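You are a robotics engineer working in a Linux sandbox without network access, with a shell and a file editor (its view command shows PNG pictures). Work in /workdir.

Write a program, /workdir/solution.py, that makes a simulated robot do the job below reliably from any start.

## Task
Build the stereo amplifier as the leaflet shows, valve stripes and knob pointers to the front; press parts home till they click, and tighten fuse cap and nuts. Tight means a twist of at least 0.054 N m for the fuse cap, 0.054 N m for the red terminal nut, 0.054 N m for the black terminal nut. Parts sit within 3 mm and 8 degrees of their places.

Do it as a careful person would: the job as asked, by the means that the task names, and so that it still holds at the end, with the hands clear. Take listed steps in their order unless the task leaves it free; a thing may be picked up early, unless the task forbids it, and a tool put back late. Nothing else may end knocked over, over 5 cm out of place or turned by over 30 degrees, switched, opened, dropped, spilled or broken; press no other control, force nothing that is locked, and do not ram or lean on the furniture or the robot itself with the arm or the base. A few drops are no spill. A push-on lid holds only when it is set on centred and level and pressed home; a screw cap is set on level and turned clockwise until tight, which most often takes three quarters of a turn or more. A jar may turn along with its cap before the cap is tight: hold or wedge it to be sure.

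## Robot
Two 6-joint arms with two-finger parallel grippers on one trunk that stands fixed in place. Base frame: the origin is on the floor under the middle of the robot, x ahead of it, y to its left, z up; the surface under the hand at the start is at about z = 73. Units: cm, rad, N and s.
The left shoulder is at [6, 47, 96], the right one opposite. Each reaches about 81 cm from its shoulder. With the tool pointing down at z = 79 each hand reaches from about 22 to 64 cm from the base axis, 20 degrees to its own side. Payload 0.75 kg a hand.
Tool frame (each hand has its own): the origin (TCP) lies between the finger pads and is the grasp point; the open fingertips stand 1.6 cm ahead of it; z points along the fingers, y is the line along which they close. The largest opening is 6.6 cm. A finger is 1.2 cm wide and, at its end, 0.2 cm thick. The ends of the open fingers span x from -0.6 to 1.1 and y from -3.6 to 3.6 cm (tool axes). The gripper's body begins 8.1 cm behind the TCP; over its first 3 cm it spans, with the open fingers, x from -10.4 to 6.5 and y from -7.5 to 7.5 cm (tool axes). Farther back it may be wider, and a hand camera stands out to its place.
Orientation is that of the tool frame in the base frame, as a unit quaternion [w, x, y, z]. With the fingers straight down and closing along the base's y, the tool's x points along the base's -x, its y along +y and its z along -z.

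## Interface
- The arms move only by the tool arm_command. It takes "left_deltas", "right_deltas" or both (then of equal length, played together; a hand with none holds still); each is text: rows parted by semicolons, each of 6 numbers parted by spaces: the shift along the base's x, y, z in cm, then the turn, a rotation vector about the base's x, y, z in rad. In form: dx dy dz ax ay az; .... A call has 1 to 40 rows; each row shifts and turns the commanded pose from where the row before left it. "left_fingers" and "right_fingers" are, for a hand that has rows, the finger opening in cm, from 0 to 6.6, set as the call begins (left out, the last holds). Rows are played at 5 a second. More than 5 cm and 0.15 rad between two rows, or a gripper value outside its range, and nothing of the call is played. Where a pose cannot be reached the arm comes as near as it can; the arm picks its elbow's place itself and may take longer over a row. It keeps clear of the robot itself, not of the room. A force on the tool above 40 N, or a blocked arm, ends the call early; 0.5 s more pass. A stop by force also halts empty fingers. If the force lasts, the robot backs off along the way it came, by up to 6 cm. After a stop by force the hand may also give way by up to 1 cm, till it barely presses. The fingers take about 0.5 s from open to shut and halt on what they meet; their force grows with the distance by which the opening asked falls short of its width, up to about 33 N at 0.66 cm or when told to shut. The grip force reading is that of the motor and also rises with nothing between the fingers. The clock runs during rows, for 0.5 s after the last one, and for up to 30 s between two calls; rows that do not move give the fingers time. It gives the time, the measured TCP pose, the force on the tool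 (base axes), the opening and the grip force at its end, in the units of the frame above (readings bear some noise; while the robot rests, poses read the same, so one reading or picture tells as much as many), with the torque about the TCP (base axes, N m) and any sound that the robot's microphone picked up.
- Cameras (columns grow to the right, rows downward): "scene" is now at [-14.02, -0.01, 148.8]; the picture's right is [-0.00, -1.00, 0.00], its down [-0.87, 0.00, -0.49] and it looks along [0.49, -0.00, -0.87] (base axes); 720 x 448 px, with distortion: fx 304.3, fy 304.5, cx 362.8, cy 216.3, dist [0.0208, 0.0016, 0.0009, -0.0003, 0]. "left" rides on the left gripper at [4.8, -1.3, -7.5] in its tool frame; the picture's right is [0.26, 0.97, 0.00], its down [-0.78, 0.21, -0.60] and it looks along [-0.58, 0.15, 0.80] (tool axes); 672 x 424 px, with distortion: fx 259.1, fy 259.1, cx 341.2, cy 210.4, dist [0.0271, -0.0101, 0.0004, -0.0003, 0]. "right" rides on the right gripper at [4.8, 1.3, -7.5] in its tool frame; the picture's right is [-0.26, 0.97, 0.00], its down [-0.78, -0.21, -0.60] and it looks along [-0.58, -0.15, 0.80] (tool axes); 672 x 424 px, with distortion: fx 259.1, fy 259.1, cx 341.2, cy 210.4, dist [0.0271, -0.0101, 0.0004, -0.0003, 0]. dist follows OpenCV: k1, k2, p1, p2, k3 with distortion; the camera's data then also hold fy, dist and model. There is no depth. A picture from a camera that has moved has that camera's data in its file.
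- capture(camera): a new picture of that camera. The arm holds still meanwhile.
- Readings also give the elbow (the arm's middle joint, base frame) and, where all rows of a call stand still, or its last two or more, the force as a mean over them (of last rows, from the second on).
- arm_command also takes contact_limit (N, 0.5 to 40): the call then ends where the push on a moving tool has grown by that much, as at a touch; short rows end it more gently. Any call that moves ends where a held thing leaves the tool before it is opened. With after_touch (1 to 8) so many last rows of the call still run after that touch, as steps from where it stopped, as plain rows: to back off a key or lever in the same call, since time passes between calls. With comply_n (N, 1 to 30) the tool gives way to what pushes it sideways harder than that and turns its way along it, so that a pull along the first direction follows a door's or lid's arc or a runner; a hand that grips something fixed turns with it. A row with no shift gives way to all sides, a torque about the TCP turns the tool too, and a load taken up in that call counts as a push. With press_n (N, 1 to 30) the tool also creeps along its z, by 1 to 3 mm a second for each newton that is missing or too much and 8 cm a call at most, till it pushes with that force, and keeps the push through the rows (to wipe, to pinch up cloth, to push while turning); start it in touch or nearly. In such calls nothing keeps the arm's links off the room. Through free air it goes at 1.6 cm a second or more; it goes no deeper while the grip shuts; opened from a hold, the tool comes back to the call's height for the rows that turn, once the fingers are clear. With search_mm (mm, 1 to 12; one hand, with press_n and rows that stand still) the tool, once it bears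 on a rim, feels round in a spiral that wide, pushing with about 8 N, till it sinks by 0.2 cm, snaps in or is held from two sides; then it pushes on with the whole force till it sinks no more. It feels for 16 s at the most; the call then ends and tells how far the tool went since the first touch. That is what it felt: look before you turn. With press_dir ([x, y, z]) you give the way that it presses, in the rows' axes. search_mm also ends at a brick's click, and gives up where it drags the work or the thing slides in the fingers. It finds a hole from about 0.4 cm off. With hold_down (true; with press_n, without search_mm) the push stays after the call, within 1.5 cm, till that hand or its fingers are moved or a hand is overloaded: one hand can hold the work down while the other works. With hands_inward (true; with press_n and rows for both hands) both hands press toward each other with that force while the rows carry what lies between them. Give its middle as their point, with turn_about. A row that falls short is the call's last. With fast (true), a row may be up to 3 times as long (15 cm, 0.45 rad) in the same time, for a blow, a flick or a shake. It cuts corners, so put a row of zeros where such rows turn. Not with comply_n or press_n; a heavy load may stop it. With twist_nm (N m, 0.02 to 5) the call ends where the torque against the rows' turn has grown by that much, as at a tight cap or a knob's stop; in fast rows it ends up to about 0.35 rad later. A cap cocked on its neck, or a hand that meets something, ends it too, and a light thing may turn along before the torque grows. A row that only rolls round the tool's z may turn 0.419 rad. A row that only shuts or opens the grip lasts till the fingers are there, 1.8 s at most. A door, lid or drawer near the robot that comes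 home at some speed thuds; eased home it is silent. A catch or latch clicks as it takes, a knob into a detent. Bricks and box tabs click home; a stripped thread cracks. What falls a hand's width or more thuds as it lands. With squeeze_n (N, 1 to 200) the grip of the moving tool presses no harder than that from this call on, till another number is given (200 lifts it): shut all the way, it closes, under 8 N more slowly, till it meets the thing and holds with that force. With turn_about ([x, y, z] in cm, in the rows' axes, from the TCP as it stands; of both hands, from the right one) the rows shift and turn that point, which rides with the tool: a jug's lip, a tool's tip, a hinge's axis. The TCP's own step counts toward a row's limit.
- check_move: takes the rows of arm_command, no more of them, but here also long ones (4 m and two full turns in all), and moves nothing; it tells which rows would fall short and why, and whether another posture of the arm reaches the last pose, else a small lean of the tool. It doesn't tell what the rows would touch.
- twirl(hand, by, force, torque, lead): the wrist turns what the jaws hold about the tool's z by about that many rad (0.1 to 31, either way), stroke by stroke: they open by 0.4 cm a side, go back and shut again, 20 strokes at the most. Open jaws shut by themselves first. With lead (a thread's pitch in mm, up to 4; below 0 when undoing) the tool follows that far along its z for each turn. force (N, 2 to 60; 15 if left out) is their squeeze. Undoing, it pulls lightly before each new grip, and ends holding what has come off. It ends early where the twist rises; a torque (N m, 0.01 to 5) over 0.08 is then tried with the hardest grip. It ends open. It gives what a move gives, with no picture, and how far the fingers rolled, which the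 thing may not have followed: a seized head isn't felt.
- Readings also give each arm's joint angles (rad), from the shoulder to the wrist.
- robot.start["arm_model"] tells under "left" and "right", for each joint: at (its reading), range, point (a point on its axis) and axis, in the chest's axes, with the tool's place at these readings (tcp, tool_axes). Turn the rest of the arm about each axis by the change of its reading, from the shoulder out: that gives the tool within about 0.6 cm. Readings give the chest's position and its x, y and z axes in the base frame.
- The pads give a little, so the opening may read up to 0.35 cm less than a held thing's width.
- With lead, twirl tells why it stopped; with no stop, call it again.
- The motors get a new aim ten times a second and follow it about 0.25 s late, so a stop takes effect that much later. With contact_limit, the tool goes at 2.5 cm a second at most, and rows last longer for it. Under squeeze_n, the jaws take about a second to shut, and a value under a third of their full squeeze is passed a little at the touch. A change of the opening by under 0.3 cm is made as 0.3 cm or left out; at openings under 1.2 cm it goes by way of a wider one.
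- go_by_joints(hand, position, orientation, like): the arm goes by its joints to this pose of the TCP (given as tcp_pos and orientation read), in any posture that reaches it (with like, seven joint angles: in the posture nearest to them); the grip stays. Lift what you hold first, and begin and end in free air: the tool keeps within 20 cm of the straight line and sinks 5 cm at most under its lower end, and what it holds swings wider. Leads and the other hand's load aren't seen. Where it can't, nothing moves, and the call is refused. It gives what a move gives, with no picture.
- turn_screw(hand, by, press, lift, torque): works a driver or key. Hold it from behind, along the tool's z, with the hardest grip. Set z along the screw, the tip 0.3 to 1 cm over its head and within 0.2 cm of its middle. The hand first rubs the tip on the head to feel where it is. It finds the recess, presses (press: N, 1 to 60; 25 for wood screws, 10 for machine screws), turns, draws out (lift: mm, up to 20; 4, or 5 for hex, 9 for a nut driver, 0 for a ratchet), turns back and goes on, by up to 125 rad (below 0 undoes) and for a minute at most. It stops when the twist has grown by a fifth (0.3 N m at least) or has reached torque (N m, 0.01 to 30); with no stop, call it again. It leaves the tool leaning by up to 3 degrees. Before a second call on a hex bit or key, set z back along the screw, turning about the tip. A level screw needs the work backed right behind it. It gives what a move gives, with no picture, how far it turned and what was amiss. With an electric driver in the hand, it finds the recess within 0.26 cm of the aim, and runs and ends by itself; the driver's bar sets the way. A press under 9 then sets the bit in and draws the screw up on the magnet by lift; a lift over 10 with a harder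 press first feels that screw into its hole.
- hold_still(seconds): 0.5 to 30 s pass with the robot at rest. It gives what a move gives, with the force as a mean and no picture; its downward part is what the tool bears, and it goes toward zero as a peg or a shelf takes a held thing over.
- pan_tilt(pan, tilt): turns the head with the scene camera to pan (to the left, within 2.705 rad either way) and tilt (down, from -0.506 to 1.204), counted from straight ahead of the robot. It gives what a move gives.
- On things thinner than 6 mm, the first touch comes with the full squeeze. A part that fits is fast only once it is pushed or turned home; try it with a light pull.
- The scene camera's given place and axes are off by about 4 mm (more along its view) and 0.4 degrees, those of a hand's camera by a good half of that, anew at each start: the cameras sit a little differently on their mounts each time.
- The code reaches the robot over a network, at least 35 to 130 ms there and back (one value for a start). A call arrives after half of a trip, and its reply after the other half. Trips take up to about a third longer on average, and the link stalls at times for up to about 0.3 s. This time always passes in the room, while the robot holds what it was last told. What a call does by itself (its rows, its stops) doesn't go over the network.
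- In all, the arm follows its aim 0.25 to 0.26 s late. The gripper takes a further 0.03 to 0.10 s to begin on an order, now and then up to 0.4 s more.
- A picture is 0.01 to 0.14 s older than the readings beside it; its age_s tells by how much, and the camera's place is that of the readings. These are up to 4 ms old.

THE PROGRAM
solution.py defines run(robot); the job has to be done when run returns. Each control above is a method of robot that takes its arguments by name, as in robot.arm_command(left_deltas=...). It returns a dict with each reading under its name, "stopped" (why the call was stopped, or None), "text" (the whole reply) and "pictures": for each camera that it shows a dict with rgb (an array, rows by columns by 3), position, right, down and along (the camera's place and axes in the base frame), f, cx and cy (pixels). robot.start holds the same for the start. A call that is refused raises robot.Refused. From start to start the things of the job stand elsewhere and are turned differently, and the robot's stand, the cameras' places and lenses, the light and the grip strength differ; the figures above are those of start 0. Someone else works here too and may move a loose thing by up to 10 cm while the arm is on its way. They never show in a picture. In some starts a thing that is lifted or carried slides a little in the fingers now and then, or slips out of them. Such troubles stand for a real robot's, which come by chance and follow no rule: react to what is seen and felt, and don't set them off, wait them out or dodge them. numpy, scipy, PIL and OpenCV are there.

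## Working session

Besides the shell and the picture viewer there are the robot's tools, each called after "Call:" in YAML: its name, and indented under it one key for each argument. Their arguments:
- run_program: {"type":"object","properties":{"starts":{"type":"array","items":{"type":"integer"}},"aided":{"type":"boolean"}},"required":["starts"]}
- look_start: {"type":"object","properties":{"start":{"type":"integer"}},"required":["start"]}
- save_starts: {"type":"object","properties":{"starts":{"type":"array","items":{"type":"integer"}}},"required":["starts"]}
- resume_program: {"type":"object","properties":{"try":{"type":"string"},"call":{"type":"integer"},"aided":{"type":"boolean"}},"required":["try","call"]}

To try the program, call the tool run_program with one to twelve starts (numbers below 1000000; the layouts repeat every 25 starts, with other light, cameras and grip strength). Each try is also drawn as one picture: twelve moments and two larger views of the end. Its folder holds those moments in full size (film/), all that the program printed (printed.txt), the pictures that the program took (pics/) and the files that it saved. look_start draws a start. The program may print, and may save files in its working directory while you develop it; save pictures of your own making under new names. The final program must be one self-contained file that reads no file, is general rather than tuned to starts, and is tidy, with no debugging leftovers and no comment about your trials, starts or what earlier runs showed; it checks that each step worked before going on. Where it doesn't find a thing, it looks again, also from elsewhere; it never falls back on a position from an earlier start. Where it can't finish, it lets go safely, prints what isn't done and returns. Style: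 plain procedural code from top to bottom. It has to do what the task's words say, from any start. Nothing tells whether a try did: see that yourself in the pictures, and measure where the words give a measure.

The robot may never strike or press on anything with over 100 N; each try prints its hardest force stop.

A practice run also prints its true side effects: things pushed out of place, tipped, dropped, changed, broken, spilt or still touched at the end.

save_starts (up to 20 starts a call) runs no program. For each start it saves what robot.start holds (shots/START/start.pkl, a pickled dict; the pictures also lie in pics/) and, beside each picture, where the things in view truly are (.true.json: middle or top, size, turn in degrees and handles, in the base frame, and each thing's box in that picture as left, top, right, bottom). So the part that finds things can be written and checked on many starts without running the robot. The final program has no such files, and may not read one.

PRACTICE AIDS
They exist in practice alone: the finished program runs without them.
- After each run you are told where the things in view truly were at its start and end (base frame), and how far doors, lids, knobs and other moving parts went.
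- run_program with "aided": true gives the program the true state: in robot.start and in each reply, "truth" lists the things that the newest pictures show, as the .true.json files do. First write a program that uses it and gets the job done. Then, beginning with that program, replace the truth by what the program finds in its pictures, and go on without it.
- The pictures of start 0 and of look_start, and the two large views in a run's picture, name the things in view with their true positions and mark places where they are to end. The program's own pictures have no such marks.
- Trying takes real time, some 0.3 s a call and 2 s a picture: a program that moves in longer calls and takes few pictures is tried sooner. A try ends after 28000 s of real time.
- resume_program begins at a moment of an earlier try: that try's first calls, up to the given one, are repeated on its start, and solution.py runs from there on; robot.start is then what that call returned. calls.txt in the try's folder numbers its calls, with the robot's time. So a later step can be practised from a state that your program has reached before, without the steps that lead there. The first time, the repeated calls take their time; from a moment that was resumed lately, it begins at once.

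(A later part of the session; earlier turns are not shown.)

Call:
run_program:
  starts: [0,6,9,1,2,7,10,11,13,15]
  aided: true

```text
start 0: the program ran to its end; ended at 1039 s after 739 calls; force stops 0; side effects: none; picture: runs/022_start0/film.png
truly, at the start (base frame, cm): cartridge fuse middle [45.7, -25.5, 75.6], turned -90.0 degrees; output valve middle [45.7, 49.0, 78.9], turned -115.0 degrees; rectifier valve middle [45.7, 34.0, 79.4], turned -70.0 degrees; output valve middle [45.7, 41.5, 78.9], turned -55.0 degrees; small driver valve middle [46.3, -8.9, 75.0], turned -94.0 degrees; valve shield middle [30.7, -9.1, 75.4], turned 85.0 degrees; smoothing capacitor middle [34.8, 33.1, 75.5], turned -105.0 degrees; output transformer middle [32.0, 53.2, 76.6], turned 86.0 degrees; pointer knob middle [27.7, 43.5, 75.0], turned -50.0 degrees; small driver valve middle [45.7, -19.5, 77.3], turned -120.0 degrees; valve shield middle [24.5, -15.9, 75.4], turned -178.0 degrees; smoothing capacitor middle [24.8, 21.7, 75.5], turned 51.0 degrees; output transformer middle [55.9, -29.9, 76.0], turned -7.0 degrees; pointer knob middle [27.7, 35.5, 75.0], turned -145.0 degrees; red terminal nut middle [24.2, -10.8, 74.8], turned -72.0 degrees; fuse cap middle [24.0, -6.5, 75.0], turned 162.0 degrees
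truly, at the end (base frame, cm): output valve middle [45.7, 49.0, 78.9], turned -115.0 degrees; rectifier valve middle [45.5, 34.0, 79.4], turned -45.0 degrees; output valve middle [45.6, 41.4, 78.9], turned -55.0 degrees; small driver valve middle [46.3, -8.9, 75.0], turned -94.0 degrees; valve shield middle [30.7, -9.1, 75.4], turned 85.0 degrees; smoothing capacitor middle [34.8, 33.1, 75.5], turned -105.0 degrees; output transformer middle [31.9, 53.2, 76.6], turned 87.0 degrees; pointer knob middle [27.7, 43.5, 75.0], turned -50.0 degrees; small driver valve middle [45.7, -19.5, 77.3], turned -120.0 degrees; valve shield middle [24.5, -15.9, 75.4], turned -178.0 degrees; smoothing capacitor middle [24.8, 21.7, 75.5], turned 51.0 degrees; output transformer middle [56.0, -29.9, 76.0], turned -7.0 degrees; pointer knob middle [27.7, 35.5, 75.0], turned -145.0 degrees; red terminal nut middle [24.2, -10.8, 74.8], turned -72.0 degrees; fuse cap middle [24.0, -6.5, 75.0], turned 162.0 degrees; pilot lamp jewel middle [22.2, -23.9, 74.9], turned -17.0 degrees

start 6: the program ran to its end; ended at 1274 s after 910 calls; force stops 0; side effects: none; picture: runs/022_start6/film.png
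truly, at the start (base frame, cm): cartridge fuse middle [45.7, -25.5, 75.6], turned -90.0 degrees; output valve middle [45.7, 49.0, 78.9], turned -115.0 degrees; rectifier valve middle [45.7, 34.0, 79.4], turned -70.0 degrees; output valve middle [45.7, 41.5, 78.9], turned -55.0 degrees; small driver valve middle [45.7, -13.0, 77.3], turned -75.0 degrees; valve shield middle [40.8, -22.2, 75.4], turned 13.0 degrees; smoothing capacitor middle [39.7, 38.8, 75.5], turned 75.0 degrees; output transformer middle [31.9, 52.6, 76.6], turned 94.0 degrees; pointer knob middle [27.7, 43.5, 75.0], turned -50.0 degrees; small driver valve middle [45.7, -19.5, 77.3], turned -120.0 degrees; valve shield middle [30.8, -12.4, 75.4], turned -19.0 degrees; smoothing capacitor middle [25.2, 26.2, 75.5], turned 8.0 degrees; output transformer middle [48.9, -40.2, 75.6], turned -34.0 degrees; pointer knob middle [27.7, 35.5, 75.0], turned -145.0 degrees; red terminal nut middle [24.4, -2.1, 74.8], turned -14.0 degrees; black terminal nut middle [36.3, -35.6, 73.8], turned -130.0 degrees
truly, at the end (base frame, cm): cartridge fuse middle [45.7, -25.5, 75.6], turned -90.0 degrees; output valve middle [45.7, 49.0, 78.9], turned -115.0 degrees; rectifier valve middle [45.6, 34.0, 79.4], turned -71.0 degrees; output valve middle [40.4, 41.4, 76.4], turned -102.0 degrees; small driver valve middle [45.8, -13.0, 77.3], turned -74.0 degrees; valve shield middle [40.8, -22.2, 75.4], turned 13.0 degrees; smoothing capacitor middle [39.4, 37.8, 75.5], turned -105.0 degrees; output transformer middle [32.0, 52.6, 76.6], turned 95.0 degrees; pointer knob middle [27.8, 43.5, 75.0], turned -50.0 degrees; small driver valve middle [45.7, -19.5, 77.3], turned -120.0 degrees; valve shield middle [30.8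, -12.4, 75.4], turned -19.0 degrees; smoothing capacitor middle [25.2, 26.2, 75.5], turned 8.0 degrees; output transformer middle [48.9, -40.2, 75.6], turned -34.0 degrees; pointer knob middle [27.7, 35.5, 75.0], turned -145.0 degrees; red terminal nut middle [24.4, -2.1, 74.8], turned -14.0 degrees; black terminal nut middle [36.3, -35.6, 73.8], turned -130.0 degrees

start 9: the program ran to its end; ended at 1073 s after 735 calls; force stops 0; side effects: none; picture: runs/022_start9/film.png
truly, at the start (base frame, cm): cartridge fuse middle [55.7, -35.5, 75.6], turned -90.0 degrees; output valve middle [55.7, 39.0, 78.9], turned -115.0 degrees; rectifier valve middle [55.7, 24.0, 79.4], turned -70.0 degrees; output valve middle [55.7, 31.5, 78.9], turned -55.0 degrees; small driver valve middle [55.7, -19.0, 75.0], turned -84.0 degrees; valve shield middle [42.2, -22.5, 75.4], turned 93.0 degrees; smoothing capacitor middle [46.7, 29.0, 76.9], turned -90.0 degrees; output transformer middle [46.0, 44.7, 76.5], turned 90.0 degrees; pointer knob middle [41.1, 34.7, 75.0], turned 134.0 degrees; small driver valve middle [55.7, -29.5, 77.3], turned -120.0 degrees; valve shield middle [43.8, -28.8, 75.4], turned 8.0 degrees; smoothing capacitor middle [46.7, 22.5, 76.9], turned -90.0 degrees; output transformer middle [30.9, -29.8, 76.6], turned 174.0 degrees; pointer knob middle [39.4, 23.7, 75.0], turned -41.0 degrees; red terminal nut middle [35.6, -14.5, 74.8], turned 123.0 degrees; black terminal nut middle [59.7, -46.7, 73.8], turned -91.0 degrees
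truly, at the end (base frame, cm): cartridge fuse middle [55.7, -35.5, 75.6], turned -90.0 degrees; output valve middle [55.7, 39.0, 78.9], turned -115.0 degrees; rectifier valve middle [55.8, 23.9, 79.4], turned -70.0 degrees; output valve middle [50.7, 31.8, 76.4], turned -111.0 degrees; small driver valve middle [55.7, -19.0, 75.0], turned -85.0 degrees; valve shield middle [42.3, -22.6, 75.4], turned 93.0 degrees; smoothing capacitor middle [46.7, 29.0, 76.9], turned -90.0 degrees; output transformer middle [45.9, 44.9, 76.4], turned 90.0 degrees; pointer knob middle [41.1, 34.7, 75.0], turned 134.0 degrees; small driver valve middle [55.7, -29.5, 77.3], turned -120.0 degrees; valve shield middle [43.8, -28.9, 75.4], turned 8.0 degrees; smoothing capacitor middle [46.7, 22.5, 76.9], turned -90.0 degrees; output transformer middle [30.9, -29.8, 76.6], turned 175.0 degrees; pointer knob middle [39.4, 23.7, 75.0], turned -42.0 degrees; red terminal nut middle [35.6, -14.5, 74.8], turned 123.0 degrees; black terminal nut middle [59.7, -46.7, 73.8], turned -91.0 degrees

start 1: the program ran to its end; ended at 223 s after 74 calls; force stops 0; side effects: none; picture: runs/022_start1/film.png
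truly, at the start (base frame, cm): cartridge fuse middle [60.7, -35.5, 75.6], turned -90.0 degrees; output valve middle [60.7, 39.0, 78.9], turned -115.0 degrees; rectifier valve middle [60.7, 24.0, 79.4], turned -70.0 degrees; output valve middle [60.7, 31.5, 78.9], turned -55.0 degrees; small driver valve middle [60.7, -23.0, 77.3], turned -75.0 degrees; valve shield middle [55.8, -20.6, 75.4], turned 36.0 degrees; smoothing capacitor middle [48.6, 31.2, 75.5], turned 59.0 degrees; output transformer middle [48.1, 45.2, 76.4], turned 90.0 degrees; pointer knob middle [42.7, 33.5, 75.0], turned -50.0 degrees; small driver valve middle [60.7, -29.5, 77.3], turned -120.0 degrees; valve shield middle [39.8, -17.7, 75.4], turned -9.0 degrees; smoothing capacitor middle [39.2, 17.3, 75.5], turned 66.0 degrees; output transformer middle [56.4, -44.6, 76.5], turned -90.0 degrees; pointer knob middle [42.7, 25.5, 75.0], turned -145.0 degrees; red terminal nut middle [44.8, -27.8, 74.8], turned -135.0 degrees; black terminal nut middle [39.2, -45.8, 73.8], turned -110.0 degrees
truly, at the end (base frame, cm): cartridge fuse middle [60.7, -35.5, 75.6], turned -90.0 degrees; output valve middle [60.7, 39.0, 78.9], turned -115.0 degrees; rectifier valve middle [60.7, 24.0, 79.4], turned -70.0 degrees; output valve middle [60.7, 31.5, 78.9], turned -55.0 degrees; small driver valve middle [60.7, -23.0, 77.3], turned -75.0 degrees; valve shield middle [55.8, -20.6, 75.4], turned 36.0 degrees; smoothing capacitor middle [48.6, 31.2, 75.5], turned 59.0 degrees; output transformer middle [48.1, 45.2, 76.4], turned 90.0 degrees; pointer knob middle [42.7, 33.5, 75.0], turned -50.0 degrees; small driver valve middle [60.7, -29.5, 77.3], turned -120.0 degrees; valve shield middle [39.8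, -17.7, 75.4], turned -9.0 degrees; smoothing capacitor middle [39.2, 17.3, 75.5], turned 66.0 degrees; output transformer middle [56.4, -44.6, 76.5], turned -90.0 degrees; pointer knob middle [42.7, 25.5, 75.0], turned -145.0 degrees; red terminal nut middle [44.8, -27.8, 74.8], turned -135.0 degrees; black terminal nut middle [39.2, -45.8, 73.8], turned -110.0 degrees

start 2: the program ran to its end; ended at 222 s after 74 calls; force stops 0; side effects: none; picture: runs/022_start2/film.png
truly, at the start (base frame, cm): cartridge fuse middle [55.7, -35.5, 75.6], turned -90.0 degrees; output valve middle [55.7, 39.0, 78.9], turned -115.0 degrees; rectifier valve middle [55.7, 24.0, 79.4], turned -70.0 degrees; output valve middle [55.7, 31.5, 78.9], turned -55.0 degrees; small driver valve middle [55.7, -23.0, 77.3], turned -75.0 degrees; valve shield middle [49.7, -20.2, 75.4], turned 151.0 degrees; smoothing capacitor middle [49.4, 27.3, 75.5], turned -45.0 degrees; output transformer middle [41.4, 42.3, 76.6], turned 82.0 degrees; pointer knob middle [37.7, 33.5, 75.0], turned -50.0 degrees; small driver valve middle [55.7, -29.5, 77.3], turned -120.0 degrees; valve shield middle [36.2, -9.3, 75.4], turned -112.0 degrees; smoothing capacitor middle [49.1, 20.2, 75.5], turned 14.0 degrees; output transformer middle [31.9, -35.2, 76.6], turned 134.0 degrees; pointer knob middle [38.2, 23.7, 75.0], turned 149.0 degrees; red terminal nut middle [37.7, -27.1, 74.8], turned -33.0 degrees; black terminal nut middle [65.4, -37.8, 73.8], turned 100.0 degrees
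truly, at the end (base frame, cm): cartridge fuse middle [55.7, -35.5, 75.6], turned -90.0 degrees; output valve middle [55.7, 39.0, 78.9], turned -115.0 degrees; rectifier valve middle [55.7, 24.0, 79.4], turned -70.0 degrees; output valve middle [55.7, 31.5, 78.9], turned -55.0 degrees; small driver valve middle [55.7, -23.0, 77.3], turned -75.0 degrees; valve shield middle [49.7, -20.2, 75.4], turned 151.0 degrees; smoothing capacitor middle [49.4, 27.3, 75.5], turned -45.0 degrees; output transformer middle [41.4, 42.3, 76.6], turned 82.0 degrees; pointer knob middle [37.7, 33.5, 75.0], turned -50.0 degrees; small driver valve middle [55.7, -29.5, 77.3], turned -120.0 degrees; valve shield middle [36.2, -9.3, 75.4], turned -112.0 degrees; smoothing capacitor middle [49.1, 20.2, 75.5], turned 14.0 degrees; output transformer middle [31.9, -35.2, 76.6], turned 134.0 degrees; pointer knob middle [38.2, 23.7, 75.0], turned 149.0 degrees; red terminal nut middle [37.7, -27.1, 74.8], turned -33.0 degrees; black terminal nut middle [65.4, -37.8, 73.8], turned 100.0 degrees

start 7: the program ran to its end; ended at 206 s after 74 calls; force stops 0; side effects: none; picture: runs/022_start7/film.png
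truly, at the start (base frame, cm): cartridge fuse middle [60.7, -35.5, 75.6], turned -90.0 degrees; output valve middle [60.7, 39.0, 78.9], turned -115.0 degrees; rectifier valve middle [60.7, 24.0, 79.4], turned -70.0 degrees; output valve middle [60.7, 31.5, 78.9], turned -55.0 degrees; small driver valve middle [60.7, -23.0, 77.3], turned -75.0 degrees; valve shield middle [53.0, -22.4, 75.4], turned 83.0 degrees; smoothing capacitor middle [53.9, 30.9, 75.5], turned 50.0 degrees; output transformer middle [52.1, 42.7, 76.7], turned 90.0 degrees; pointer knob middle [42.7, 33.5, 75.0], turned -50.0 degrees; small driver valve middle [60.7, -29.5, 77.3], turned -120.0 degrees; valve shield middle [54.8, -30.5, 75.4], turned 41.0 degrees; smoothing capacitor middle [52.0, 24.2, 75.5], turned -7.0 degrees; output transformer middle [40.4, -41.8, 76.6], turned -98.0 degrees; pointer knob middle [42.7, 25.5, 75.0], turned -145.0 degrees; red terminal nut middle [47.1, -28.2, 74.8], turned -69.0 degrees; black terminal nut middle [48.3, -47.3, 73.8], turned -64.0 degrees
truly, at the end (base frame, cm): cartridge fuse middle [60.7, -35.5, 75.6], turned -90.0 degrees; output valve middle [60.7, 39.0, 78.9], turned -115.0 degrees; rectifier valve middle [60.7, 24.0, 79.4], turned -70.0 degrees; output valve middle [60.7, 31.5, 78.9], turned -55.0 degrees; small driver valve middle [60.7, -23.0, 77.3], turned -75.0 degrees; valve shield middle [53.0, -22.4, 75.4], turned 83.0 degrees; smoothing capacitor middle [53.9, 30.9, 75.5], turned 50.0 degrees; output transformer middle [52.1, 42.7, 76.7], turned 90.0 degrees; pointer knob middle [42.7, 33.5, 75.0], turned -50.0 degrees; small driver valve middle [60.7, -29.5, 77.3], turned -120.0 degrees; valve shield middle [54.8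, -30.5, 75.4], turned 41.0 degrees; smoothing capacitor middle [52.0, 24.2, 75.5], turned -7.0 degrees; output transformer middle [40.4, -41.8, 76.6], turned -98.0 degrees; pointer knob middle [42.7, 25.5, 75.0], turned -145.0 degrees; red terminal nut middle [47.1, -28.2, 74.8], turned -69.0 degrees; black terminal nut middle [48.3, -47.3, 73.8], turned -64.0 degrees

start 10: the program ran to its end; ended at 214 s after 75 calls; force stops 0; side effects: none; picture: runs/022_start10/film.png
truly, at the start (base frame, cm): cartridge fuse middle [45.7, -25.5, 75.6], turned -90.0 degrees; output valve middle [45.7, 49.0, 78.9], turned -115.0 degrees; rectifier valve middle [45.7, 34.0, 79.4], turned -70.0 degrees; output valve middle [45.7, 41.5, 78.9], turned -55.0 degrees; small driver valve middle [45.7, -13.0, 77.3], turned -75.0 degrees; valve shield middle [23.9, -20.4, 75.4], turned 98.0 degrees; smoothing capacitor middle [24.9, 18.2, 75.5], turned 66.0 degrees; output transformer middle [33.0, 52.8, 76.6], turned 93.0 degrees; pointer knob middle [27.7, 43.5, 75.0], turned -50.0 degrees; small driver valve middle [45.7, -19.5, 77.3], turned -120.0 degrees; valve shield middle [39.1, -22.5, 75.4], turned -89.0 degrees; smoothing capacitor middle [34.2, 34.3, 75.5], turned 45.0 degrees; output transformer middle [27.1, -30.6, 76.6], turned 3.0 degrees; pointer knob middle [27.7, 35.5, 75.0], turned -145.0 degrees; red terminal nut middle [25.7, -0.9, 74.8], turned -60.0 degrees; black terminal nut middle [57.2, -27.3, 73.8], turned -60.0 degrees
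truly, at the end (base frame, cm): cartridge fuse middle [45.7, -25.5, 75.6], turned -90.0 degrees; output valve middle [45.7, 49.0, 78.9], turned -115.0 degrees; rectifier valve middle [45.7, 34.0, 79.4], turned -70.0 degrees; output valve middle [45.7, 41.5, 78.9], turned -55.0 degrees; small driver valve middle [45.7, -13.0, 77.3], turned -75.0 degrees; valve shield middle [23.9, -20.4, 75.4], turned 98.0 degrees; smoothing capacitor middle [24.9, 18.2, 75.5], turned 66.0 degrees; output transformer middle [33.0, 52.8, 76.6], turned 93.0 degrees; pointer knob middle [27.7, 43.5, 75.0], turned -50.0 degrees; small driver valve middle [45.7, -19.5, 77.3], turned -120.0 degrees; valve shield middle [39.1, -22.5, 75.4], turned -89.0 degrees; smoothing capacitor middle [34.2, 34.3, 75.5], turned 45.0 degrees; output transformer middle [27.1, -30.6, 76.6], turned 3.0 degrees; pointer knob middle [27.7, 35.5, 75.0], turned -145.0 degrees; red terminal nut middle [25.7, -0.9, 74.8], turned -60.0 degrees; black terminal nut middle [57.2, -27.3, 73.8], turned -60.0 degrees

start 11: the program ran to its end; ended at 211 s after 74 calls; force stops 0; side effects: none; picture: runs/022_start11/film.png
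truly, at the start (base frame, cm): cartridge fuse middle [60.7, -35.5, 75.6], turned -90.0 degrees; output valve middle [60.7, 39.0, 78.9], turned -115.0 degrees; rectifier valve middle [60.7, 24.0, 79.4], turned -70.0 degrees; output valve middle [60.7, 31.5, 78.9], turned -55.0 degrees; small driver valve middle [60.7, -23.0, 77.3], turned -75.0 degrees; valve shield middle [42.3, -8.2, 75.4], turned 0.0 degrees; smoothing capacitor middle [39.4, 12.0, 75.5], turned -35.0 degrees; output transformer middle [33.6, 36.7, 76.4], turned 180.0 degrees; pointer knob middle [42.7, 33.5, 75.0], turned -50.0 degrees; small driver valve middle [60.7, -29.5, 77.3], turned -120.0 degrees; valve shield middle [39.8, -20.4, 75.4], turned -3.0 degrees; smoothing capacitor middle [40.3, 18.9, 75.5], turned -121.0 degrees; output transformer middle [49.5, -46.3, 76.2], turned -90.0 degrees; pointer knob middle [42.7, 25.5, 75.0], turned -145.0 degrees; red terminal nut middle [49.8, -31.9, 74.8], turned 86.0 degrees; black terminal nut middle [40.1, -47.3, 73.8], turned 99.0 degrees
truly, at the end (base frame, cm): cartridge fuse middle [60.7, -35.5, 75.6], turned -90.0 degrees; output valve middle [60.7, 39.0, 78.9], turned -115.0 degrees; rectifier valve middle [60.7, 24.0, 79.4], turned -70.0 degrees; output valve middle [60.7, 31.5, 78.9], turned -55.0 degrees; small driver valve middle [60.7, -23.0, 77.3], turned -75.0 degrees; valve shield middle [42.3, -8.2, 75.4], turned 0.0 degrees; smoothing capacitor middle [39.4, 12.0, 75.5], turned -35.0 degrees; output transformer middle [33.6, 36.7, 76.4], turned 180.0 degrees; pointer knob middle [42.7, 33.5, 75.0], turned -50.0 degrees; small driver valve middle [60.7, -29.5, 77.3], turned -120.0 degrees; valve shield middle [39.8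, -20.4, 75.4], turned -3.0 degrees; smoothing capacitor middle [40.3, 18.9, 75.5], turned -121.0 degrees; output transformer middle [49.5, -46.3, 76.2], turned -90.0 degrees; pointer knob middle [42.7, 25.5, 75.0], turned -145.0 degrees; red terminal nut middle [49.8, -31.9, 74.8], turned 86.0 degrees; black terminal nut middle [40.1, -47.3, 73.8], turned 99.0 degrees

start 13: the program ran to its end; ended at 218 s after 74 calls; force stops 0; side effects: none; picture: runs/022_start13/film.png
truly, at the start (base frame, cm): cartridge fuse middle [55.7, -35.5, 75.6], turned -90.0 degrees; rectifier valve middle [55.7, 24.0, 79.4], turned -70.0 degrees; output valve middle [55.7, 31.5, 78.9], turned -55.0 degrees; small driver valve middle [55.7, -23.0, 77.3], turned -75.0 degrees; valve shield middle [48.2, -21.9, 75.4], turned -47.0 degrees; smoothing capacitor middle [44.5, 30.5, 75.5], turned 62.0 degrees; output transformer middle [45.1, 42.2, 76.9], turned -170.0 degrees; pointer knob middle [37.7, 33.5, 75.0], turned -50.0 degrees; small driver valve middle [55.7, -29.5, 77.3], turned -120.0 degrees; valve shield middle [51.4, -27.9, 75.4], turned 0.0 degrees; smoothing capacitor middle [35.9, 16.3, 75.5], turned -91.0 degrees; output transformer middle [48.4, -45.9, 76.2], turned -89.0 degrees; pointer knob middle [37.7, 25.5, 75.0], turned -145.0 degrees; red terminal nut middle [34.1, -28.3, 74.8], turned 35.0 degrees; black terminal nut middle [26.1, -33.8, 73.8], turned -129.0 degrees; fuse cap middle [35.7, -35.6, 75.0], turned -4.0 degrees
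truly, at the end (base frame, cm): cartridge fuse middle [55.7, -35.5, 75.6], turned -90.0 degrees; output valve middle [55.7, 39.0, 78.9], turned -115.0 degrees; rectifier valve middle [55.7, 24.0, 79.4], turned -70.0 degrees; output valve middle [55.7, 31.5, 78.9], turned -55.0 degrees; small driver valve middle [55.7, -23.0, 77.3], turned -75.0 degrees; valve shield middle [48.2, -21.9, 75.4], turned -47.0 degrees; smoothing capacitor middle [44.5, 30.5, 75.5], turned 62.0 degrees; output transformer middle [45.1, 42.2, 76.9], turned -170.0 degrees; pointer knob middle [37.7, 33.5, 75.0], turned -50.0 degrees; small driver valve middle [55.7, -29.5, 77.3], turned -120.0 degrees; valve shield middle [51.4, -27.9, 75.4], turned 0.0 degrees; smoothing capacitor middle [35.9, 16.3, 75.5], turned -91.0 degrees; output transformer middle [48.4, -45.9, 76.2], turned -89.0 degrees; pointer knob middle [37.7, 25.5, 75.0], turned -145.0 degrees; red terminal nut middle [34.1, -28.3, 74.8], turned 35.0 degrees; black terminal nut middle [26.1, -33.8, 73.8], turned -129.0 degrees

start 15: the program ran to its end; ended at 217 s after 73 calls; force stops 0; side effects: none; picture: runs/022_start15/film.png
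truly, at the start (base frame, cm): cartridge fuse middle [45.7, -25.5, 75.6], turned -90.0 degrees; output valve middle [45.7, 49.0, 78.9], turned -115.0 degrees; rectifier valve middle [45.7, 34.0, 79.4], turned -70.0 degrees; output valve middle [45.7, 41.5, 78.9], turned -55.0 degrees; small driver valve middle [45.7, -13.0, 77.3], turned -75.0 degrees; valve shield middle [27.9, -10.7, 75.4], turned -91.0 degrees; smoothing capacitor middle [32.6, 41.1, 75.5], turned -88.0 degrees; output transformer middle [34.8, 52.1, 76.9], turned -16.0 degrees; pointer knob middle [26.1, 45.3, 75.0], turned 77.0 degrees; small driver valve middle [45.7, -19.5, 77.3], turned -120.0 degrees; valve shield middle [26.1, -5.1, 75.4], turned -15.0 degrees; smoothing capacitor middle [36.4, 35.6, 75.5], turned 66.0 degrees; output transformer middle [49.3, -37.3, 76.1], turned -83.0 degrees; pointer knob middle [27.7, 35.5, 75.0], turned -145.0 degrees; red terminal nut middle [24.1, -26.0, 74.8], turned -84.0 degrees; black terminal nut middle [23.2, -21.3, 74.8], turned -158.0 degrees
truly, at the end (base frame, cm): output valve middle [45.7, 49.0, 78.9], turned -115.0 degrees; rectifier valve middle [45.7, 34.0, 79.4], turned -70.0 degrees; output valve middle [45.7, 41.5, 78.9], turned -55.0 degrees; small driver valve middle [45.7, -13.0, 77.3], turned -75.0 degrees; valve shield middle [27.9, -10.7, 75.4], turned -91.0 degrees; smoothing capacitor middle [32.6, 41.1, 75.5], turned -88.0 degrees; output transformer middle [34.8, 52.1, 76.9], turned -16.0 degrees; pointer knob middle [26.1, 45.3, 75.0], turned 77.0 degrees; small driver valve middle [45.7, -19.5, 77.3], turned -120.0 degrees; valve shield middle [26.1, -5.1, 75.4], turned -15.0 degrees; smoothing capacitor middle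 [36.4, 35.6, 75.5], turned 66.0 degrees; output transformer middle [49.3, -37.3, 76.1], turned -83.0 degrees; pointer knob middle [27.7, 35.5, 75.0], turned -145.0 degrees; red terminal nut middle [24.1, -26.0, 74.8], turned -84.0 degrees; black terminal nut middle [23.2, -21.3, 74.8], turned -158.0 degrees; fuse cap middle [32.5, -13.1, 75.0], turned 25.0 degrees
```

```bash
cd /workdir; for s in 0 6 9 1 2 7 10 11 13 15; do echo "## $s"; grep -E " inspect " runs/022_start$s/out.txt | sed -E 's/.*\] \[([0-9.]+) ([0-9.-]+)\] \[([^]]*)\] t([0-9]+) y([0-9-]+) TRUE.*yaw ([0-9-]+).*/\5\/\6(\2)/' | paste -sd' ' | fold -w 200; done; grep -h TRY runs/022_start{0,6,9}/out.txt | cut -c1-100
```

```text
## 0
-115/-115(12.82) -115/-115(21.35) -115/-115(28.90) -55/-55(17.90) -55/-55(22.36) -55/-55(22.78) -70/-70(12.46) -70/-70(23.79) -70/-70(32.66) -120/-120(13.33) -120/-120(30.72) -120/-120(34.13) 176/-94(
6.44) 176/-94(11.93) 176/-94(6.31)
## 6
-115/-115(13.76) -114/-115(23.46) -115/-115(29.95) -55/-55(19.40) -55/-55(24.08) -55/-55(26.55) -70/-70(13.31) -70/-70(25.25) -70/-70(34.37) -74/-75(12.48) -74/-75(23.23) -74/-75(27.26) -121/-120(20.9
9) -121/-120(29.10) -121/-120(32.33)
## 9
-115/-115(1.27) -115/-115(11.72) -115/-115(22.73) -55/-55(15.43) -55/-55(23.15) -55/-55(29.76) -70/-70(10.77) -70/-70(19.99) -70/-70(31.72) -147/-120(14.37) -145/-120(19.28) -120/-120(24.86) -175/-84(
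1.83) 5/-84(8.38) -175/-84(2.37)
## 1
-115/-115(7.05) -115/-115(17.89) -115/-115(27.76) -55/-55(11.64) -55/-55(15.81) -55/-55(17.51) -70/-70(12.25) -70/-70(25.37) -70/-70(33.64) -74/-75(13.00) -75/-75(29.45) -75/-75(22.73) -119/-120(14.31
) -119/-120(26.23) -118/-120(20.74)
## 2
-114/-115(5.33) -114/-115(14.47) -114/-115(22.52) -54/-55(12.96) -55/-55(19.59) -55/-55(24.15) -70/-70(11.81) -70/-70(20.39) -70/-70(29.91) -75/-75(12.02) -76/-75(14.51) -75/-75(19.44) -118/-120(16.87
) -119/-120(23.15) -118/-120(21.67)
## 7
-115/-115(6.12) -114/-115(15.00) -114/-115(24.39) -55/-55(14.02) -55/-55(17.17) -55/-55(22.39) -70/-70(12.96) -70/-70(25.63) -70/-70(32.01) -75/-75(11.01) -76/-75(12.87) -76/-75(18.77) -119/-120(16.31
) -119/-120(23.46) -118/-120(16.44)
## 10
-114/-115(6.17) -114/-115(16.37) -114/-115(27.23) -55/-55(15.54) -55/-55(22.62) -55/-55(27.69) -70/-70(12.09) -70/-70(21.33) -71/-70(31.62) -74/-75(7.83) -75/-75(20.98) -75/-75(26.15) -126/-120(12.51)
 -120/-120(13.97) -120/-120(10.06)
## 11
-115/-115(7.12) -115/-115(18.78) -115/-115(28.96) -55/-55(10.91) -55/-55(16.68) -55/-55(20.07) -70/-70(10.82) -70/-70(21.32) -70/-70(32.19) -77/-75(13.43) -77/-75(12.95) -76/-75(17.61) -119/-120(13.67
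) -119/-120(26.31) -119/-120(20.28)
## 13
-115/-115(8.90) -115/-115(20.53) -115/-115(25.94) -54/-55(12.33) -55/-55(21.13) -55/-55(24.75) -70/-70(12.87) -70/-70(22.04) -70/-70(31.02) -73/-75(5.54) -74/-75(10.82) -74/-75(8.36) -119/-120(12.59) 
-119/-120(18.09) -119/-120(11.31)
## 15
-115/-115(6.53) -115/-115(16.98) -115/-115(24.94) -55/-55(13.34) -55/-55(17.95) -55/-55(24.37) -70/-70(13.38) -70/-70(24.25) -70/-70(32.82) -74/-75(9.61) -75/-75(19.03) -75/-75(23.02) -123/-120(10.70)
 -121/-120(12.22) -120/-120(12.37)
TRY output valve 0 h 0.19 TRUE [0.0 10.5 5.0] yaw -90.0 tilt 1
TRY output valve 4 h 0.17 TRUE [0.0 10.5 5.0] yaw -85.0 tilt 1
TRY output valve -4 h 0.20 TRUE [0.0 10.5 5.0] yaw -94.0 tilt 0
TRY output valve 7 h 1.24 TRUE [0.0 10.5 6.0] yaw -83.0 tilt 0
TRY output valve -7 h 1.26 TRUE [0.1 10.4 6.0] yaw -96.0 tilt 1
TRY output valve 10 h 1.28 TRUE [0.0 10.5 6.1] yaw -79.0 tilt 0
TRY output valve -10 h 1.27 TRUE [0.0 10.5 6.0] yaw -99.0 tilt 1
TRY output valve 14 h 1.32 TRUE [0.0 10.5 6.1] yaw -76.0 tilt 0
TRY output valve -14 h 1.31 TRUE [0.0 10.5 6.1] yaw -103.0 tilt 0
TRY output valve 20 h 1.30 TRUE [0.1 10.5 6.1] yaw -69.0 tilt 1
TRY output valve -20 h 1.32 TRUE [0.0 10.5 6.1] yaw -110.0 tilt 1
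TRY rectifier valve 0 h 0.17 TRUE [0.0 0.0 5.5] yaw -90.0 tilt 0
TRY rectifier valve 4 h 0.18 TRUE [0.0 0.0 5.5] yaw -86.0 tilt 0
TRY rectifier valve -4 h 0.15 TRUE [0.0 0.0 5.5] yaw -94.0 tilt 1
TRY rectifier valve 7 h 1.21 TRUE [0.2 -0.2 6.5] yaw -84.0 tilt 2
TRY rectifier valve -7 h 1.22 TRUE [0.1 -0.2 6.5] yaw -98.0 tilt 2
TRY rectifier valve 10 h 1.27 TRUE [0.0 0.0 6.5] yaw -81.0 tilt 0
TRY rectifier valve -10 h 1.24 TRUE [0.1 -0.1 6.5] yaw -101.0 tilt 1
TRY rectifier valve 14 h 1.25 TRUE [0.1 -0.1 6.6] yaw -77.0 tilt 1
TRY rectifier valve -14 h 1.28 TRUE [0.1 -0.1 6.6] yaw -104.0 tilt 1
TRY rectifier valve 20 h 1.29 TRUE [0.2 -0.1 6.6] yaw -71.0 tilt 3
TRY rectifier valve -20 h 1.31 TRUE [0.0 -0.1 6.6] yaw -110.0 tilt 0
TRY small driver valve 0 h 0.45 TRUE [-2.6 -5.3 3.5] yaw -89.0 tilt 0
TRY small driver valve 4 h 0.38 TRUE [-2.6 -5.3 3.5] yaw -85.0 tilt 0
TRY small driver valve -4 h 0.59 TRUE [-2.6 -5.3 3.6] yaw -93.0 tilt 0
TRY small driver valve 7 h 0.56 TRUE [-2.6 -5.3 3.7] yaw -82.0 tilt 0
TRY small driver valve -7 h 0.64 TRUE [-2.6 -5.3 3.6] yaw -96.0 tilt 0
TRY small driver valve 10 h 0.59 TRUE [-2.6 -5.3 3.7] yaw -79.0 tilt 0
TRY small driver valve -10 h 0.60 TRUE [-2.6 -5.3 3.7] yaw -99.0 tilt 0
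TRY small driver valve 14 h 0.61 TRUE [-2.6 -5.3 3.7] yaw -75.0 tilt 0
TRY small driver valve -14 h 0.65 TRUE [-2.6 -5.3 3.7] yaw -103.0 tilt 0
TRY small driver valve 20 h 0.63 TRUE [-2.6 -5.3 3.7] yaw -69.0 tilt 0
TRY small driver valve -20 h 0.61 TRUE [-2.6 -5.3 3.7] yaw -109.0 tilt 0
TRY output valve 0 h 0.17 TRUE [0.0 10.5 5.0] yaw -90.0 tilt 1
TRY output valve 4 h 0.20 TRUE [0.0 10.5 5.0] yaw -86.0 tilt 0
TRY output valve -4 h 0.20 TRUE [0.0 10.5 5.0] yaw -94.0 tilt 1
TRY output valve 7 h 1.25 TRUE [0.1 10.5 6.0] yaw -83.0 tilt 0
TRY output valve -7 h 1.21 TRUE [0.0 10.5 6.0] yaw -97.0 tilt 0
TRY output valve 10 h 1.25 TRUE [0.0 10.5 6.0] yaw -80.0 tilt 0
TRY output valve -10 h 1.26 TRUE [0.0 10.5 6.0] yaw -100.0 tilt 0
TRY output valve 14 h 1.27 TRUE [0.0 10.5 6.1] yaw -76.0 tilt 0
TRY output valve -14 h 1.24 TRUE [0.1 10.4 6.1] yaw -104.0 tilt 1
TRY output valve 20 h 1.17 TRUE [0.1 10.5 6.1] yaw -70.0 tilt 1
TRY output valve -20 h 1.29 TRUE [0.0 10.5 6.1] yaw -110.0 tilt 0
TRY rectifier valve 0 h 1.36 TRUE [0.2 -0.2 6.7] yaw -90.0 tilt 0
TRY rectifier valve 4 h 0.17 TRUE [0.1 0.0 5.5] yaw -87.0 tilt 0
TRY rectifier valve -4 h 0.77 TRUE [0.0 0.0 6.1] yaw -95.0 tilt 1
TRY rectifier valve 7 h 1.21 TRUE [0.1 -0.1 6.5] yaw -84.0 tilt 1
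TRY rectifier valve -7 h 1.22 TRUE [0.0 0.0 6.5] yaw -97.0 tilt 0
TRY rectifier valve 10 h 1.25 TRUE [0.1 0.0 6.5] yaw -81.0 tilt 1
TRY rectifier valve -10 h 1.25 TRUE [0.0 -0.1 6.5] yaw -100.0 tilt 0
TRY rectifier valve 14 h 1.27 TRUE [0.1 -0.1 6.6] yaw -76.0 tilt 2
TRY rectifier valve -14 h 1.26 TRUE [0.1 0.0 6.6] yaw -104.0 tilt 0
TRY rectifier valve 20 h 1.31 TRUE [0.1 -0.1 6.6] yaw -70.0 tilt 1
TRY rectifier valve -20 h 1.27 TRUE [0.1 -0.1 6.6] yaw -110.0 tilt 0
TRY output valve 0 h 0.16 TRUE [0.0 10.5 5.0] yaw -90.0 tilt 0
TRY output valve 4 h 0.22 TRUE [-0.1 10.6 5.0] yaw -86.0 tilt 2
TRY output valve -4 h 0.18 TRUE [0.0 10.5 4.9] yaw -94.0 tilt 1
TRY output valve 7 h 1.30 TRUE [-0.1 10.6 6.0] yaw -83.0 tilt 1
TRY output valve -7 h 1.22 TRUE [0.0 10.5 6.0] yaw -97.0 tilt 1
TRY output valve 10 h 1.28 TRUE [0.0 10.5 6.0] yaw -80.0 tilt 0
TRY output valve -10 h 1.26 TRUE [0.0 10.5 6.0] yaw -100.0 tilt 0
TRY output valve 14 h 1.28 TRUE [0.0 10.5 6.1] yaw -76.0 tilt 1
TRY output valve -14 h 1.42 TRUE [0.1 10.4 6.2] yaw -104.0 tilt 2
TRY output valve 20 h 1.34 TRUE [-0.1 10.5 6.1] yaw -70.0 tilt 1
TRY output valve -20 h 1.41 TRUE [0.1 10.4 6.2] yaw -110.0 tilt 2
TRY rectifier valve 0 h 0.13 TRUE [0.0 0.0 5.5] yaw -90.0 tilt 0
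TRY rectifier valve 4 h 0.13 TRUE [0.1 -0.1 5.4] yaw -87.0 tilt 1
TRY rectifier valve -4 h 0.19 TRUE [0.0 0.0 5.5] yaw -95.0 tilt 0
TRY rectifier valve 7 h 1.25 TRUE [0.1 -0.1 6.5] yaw -84.0 tilt 1
TRY rectifier valve -7 h 1.24 TRUE [0.1 -0.1 6.5] yaw -97.0 tilt 1
TRY rectifier valve 10 h 1.31 TRUE [0.0 0.1 6.5] yaw -81.0 tilt 1
TRY rectifier valve -10 h 1.29 TRUE [0.1 -0.1 6.5] yaw -100.0 tilt 1
TRY rectifier valve 14 h 1.27 TRUE [0.1 -0.1 6.6] yaw -77.0 tilt 2
TRY rectifier valve -14 h 1.29 TRUE [0.0 0.0 6.6] yaw -104.0 tilt 1
TRY rectifier valve 20 h 1.33 TRUE [0.1 0.0 6.6] yaw -70.0 tilt 1
TRY rectifier valve -20 h 1.30 TRUE [0.0 0.0 6.6] yaw -110.0 tilt 0
```

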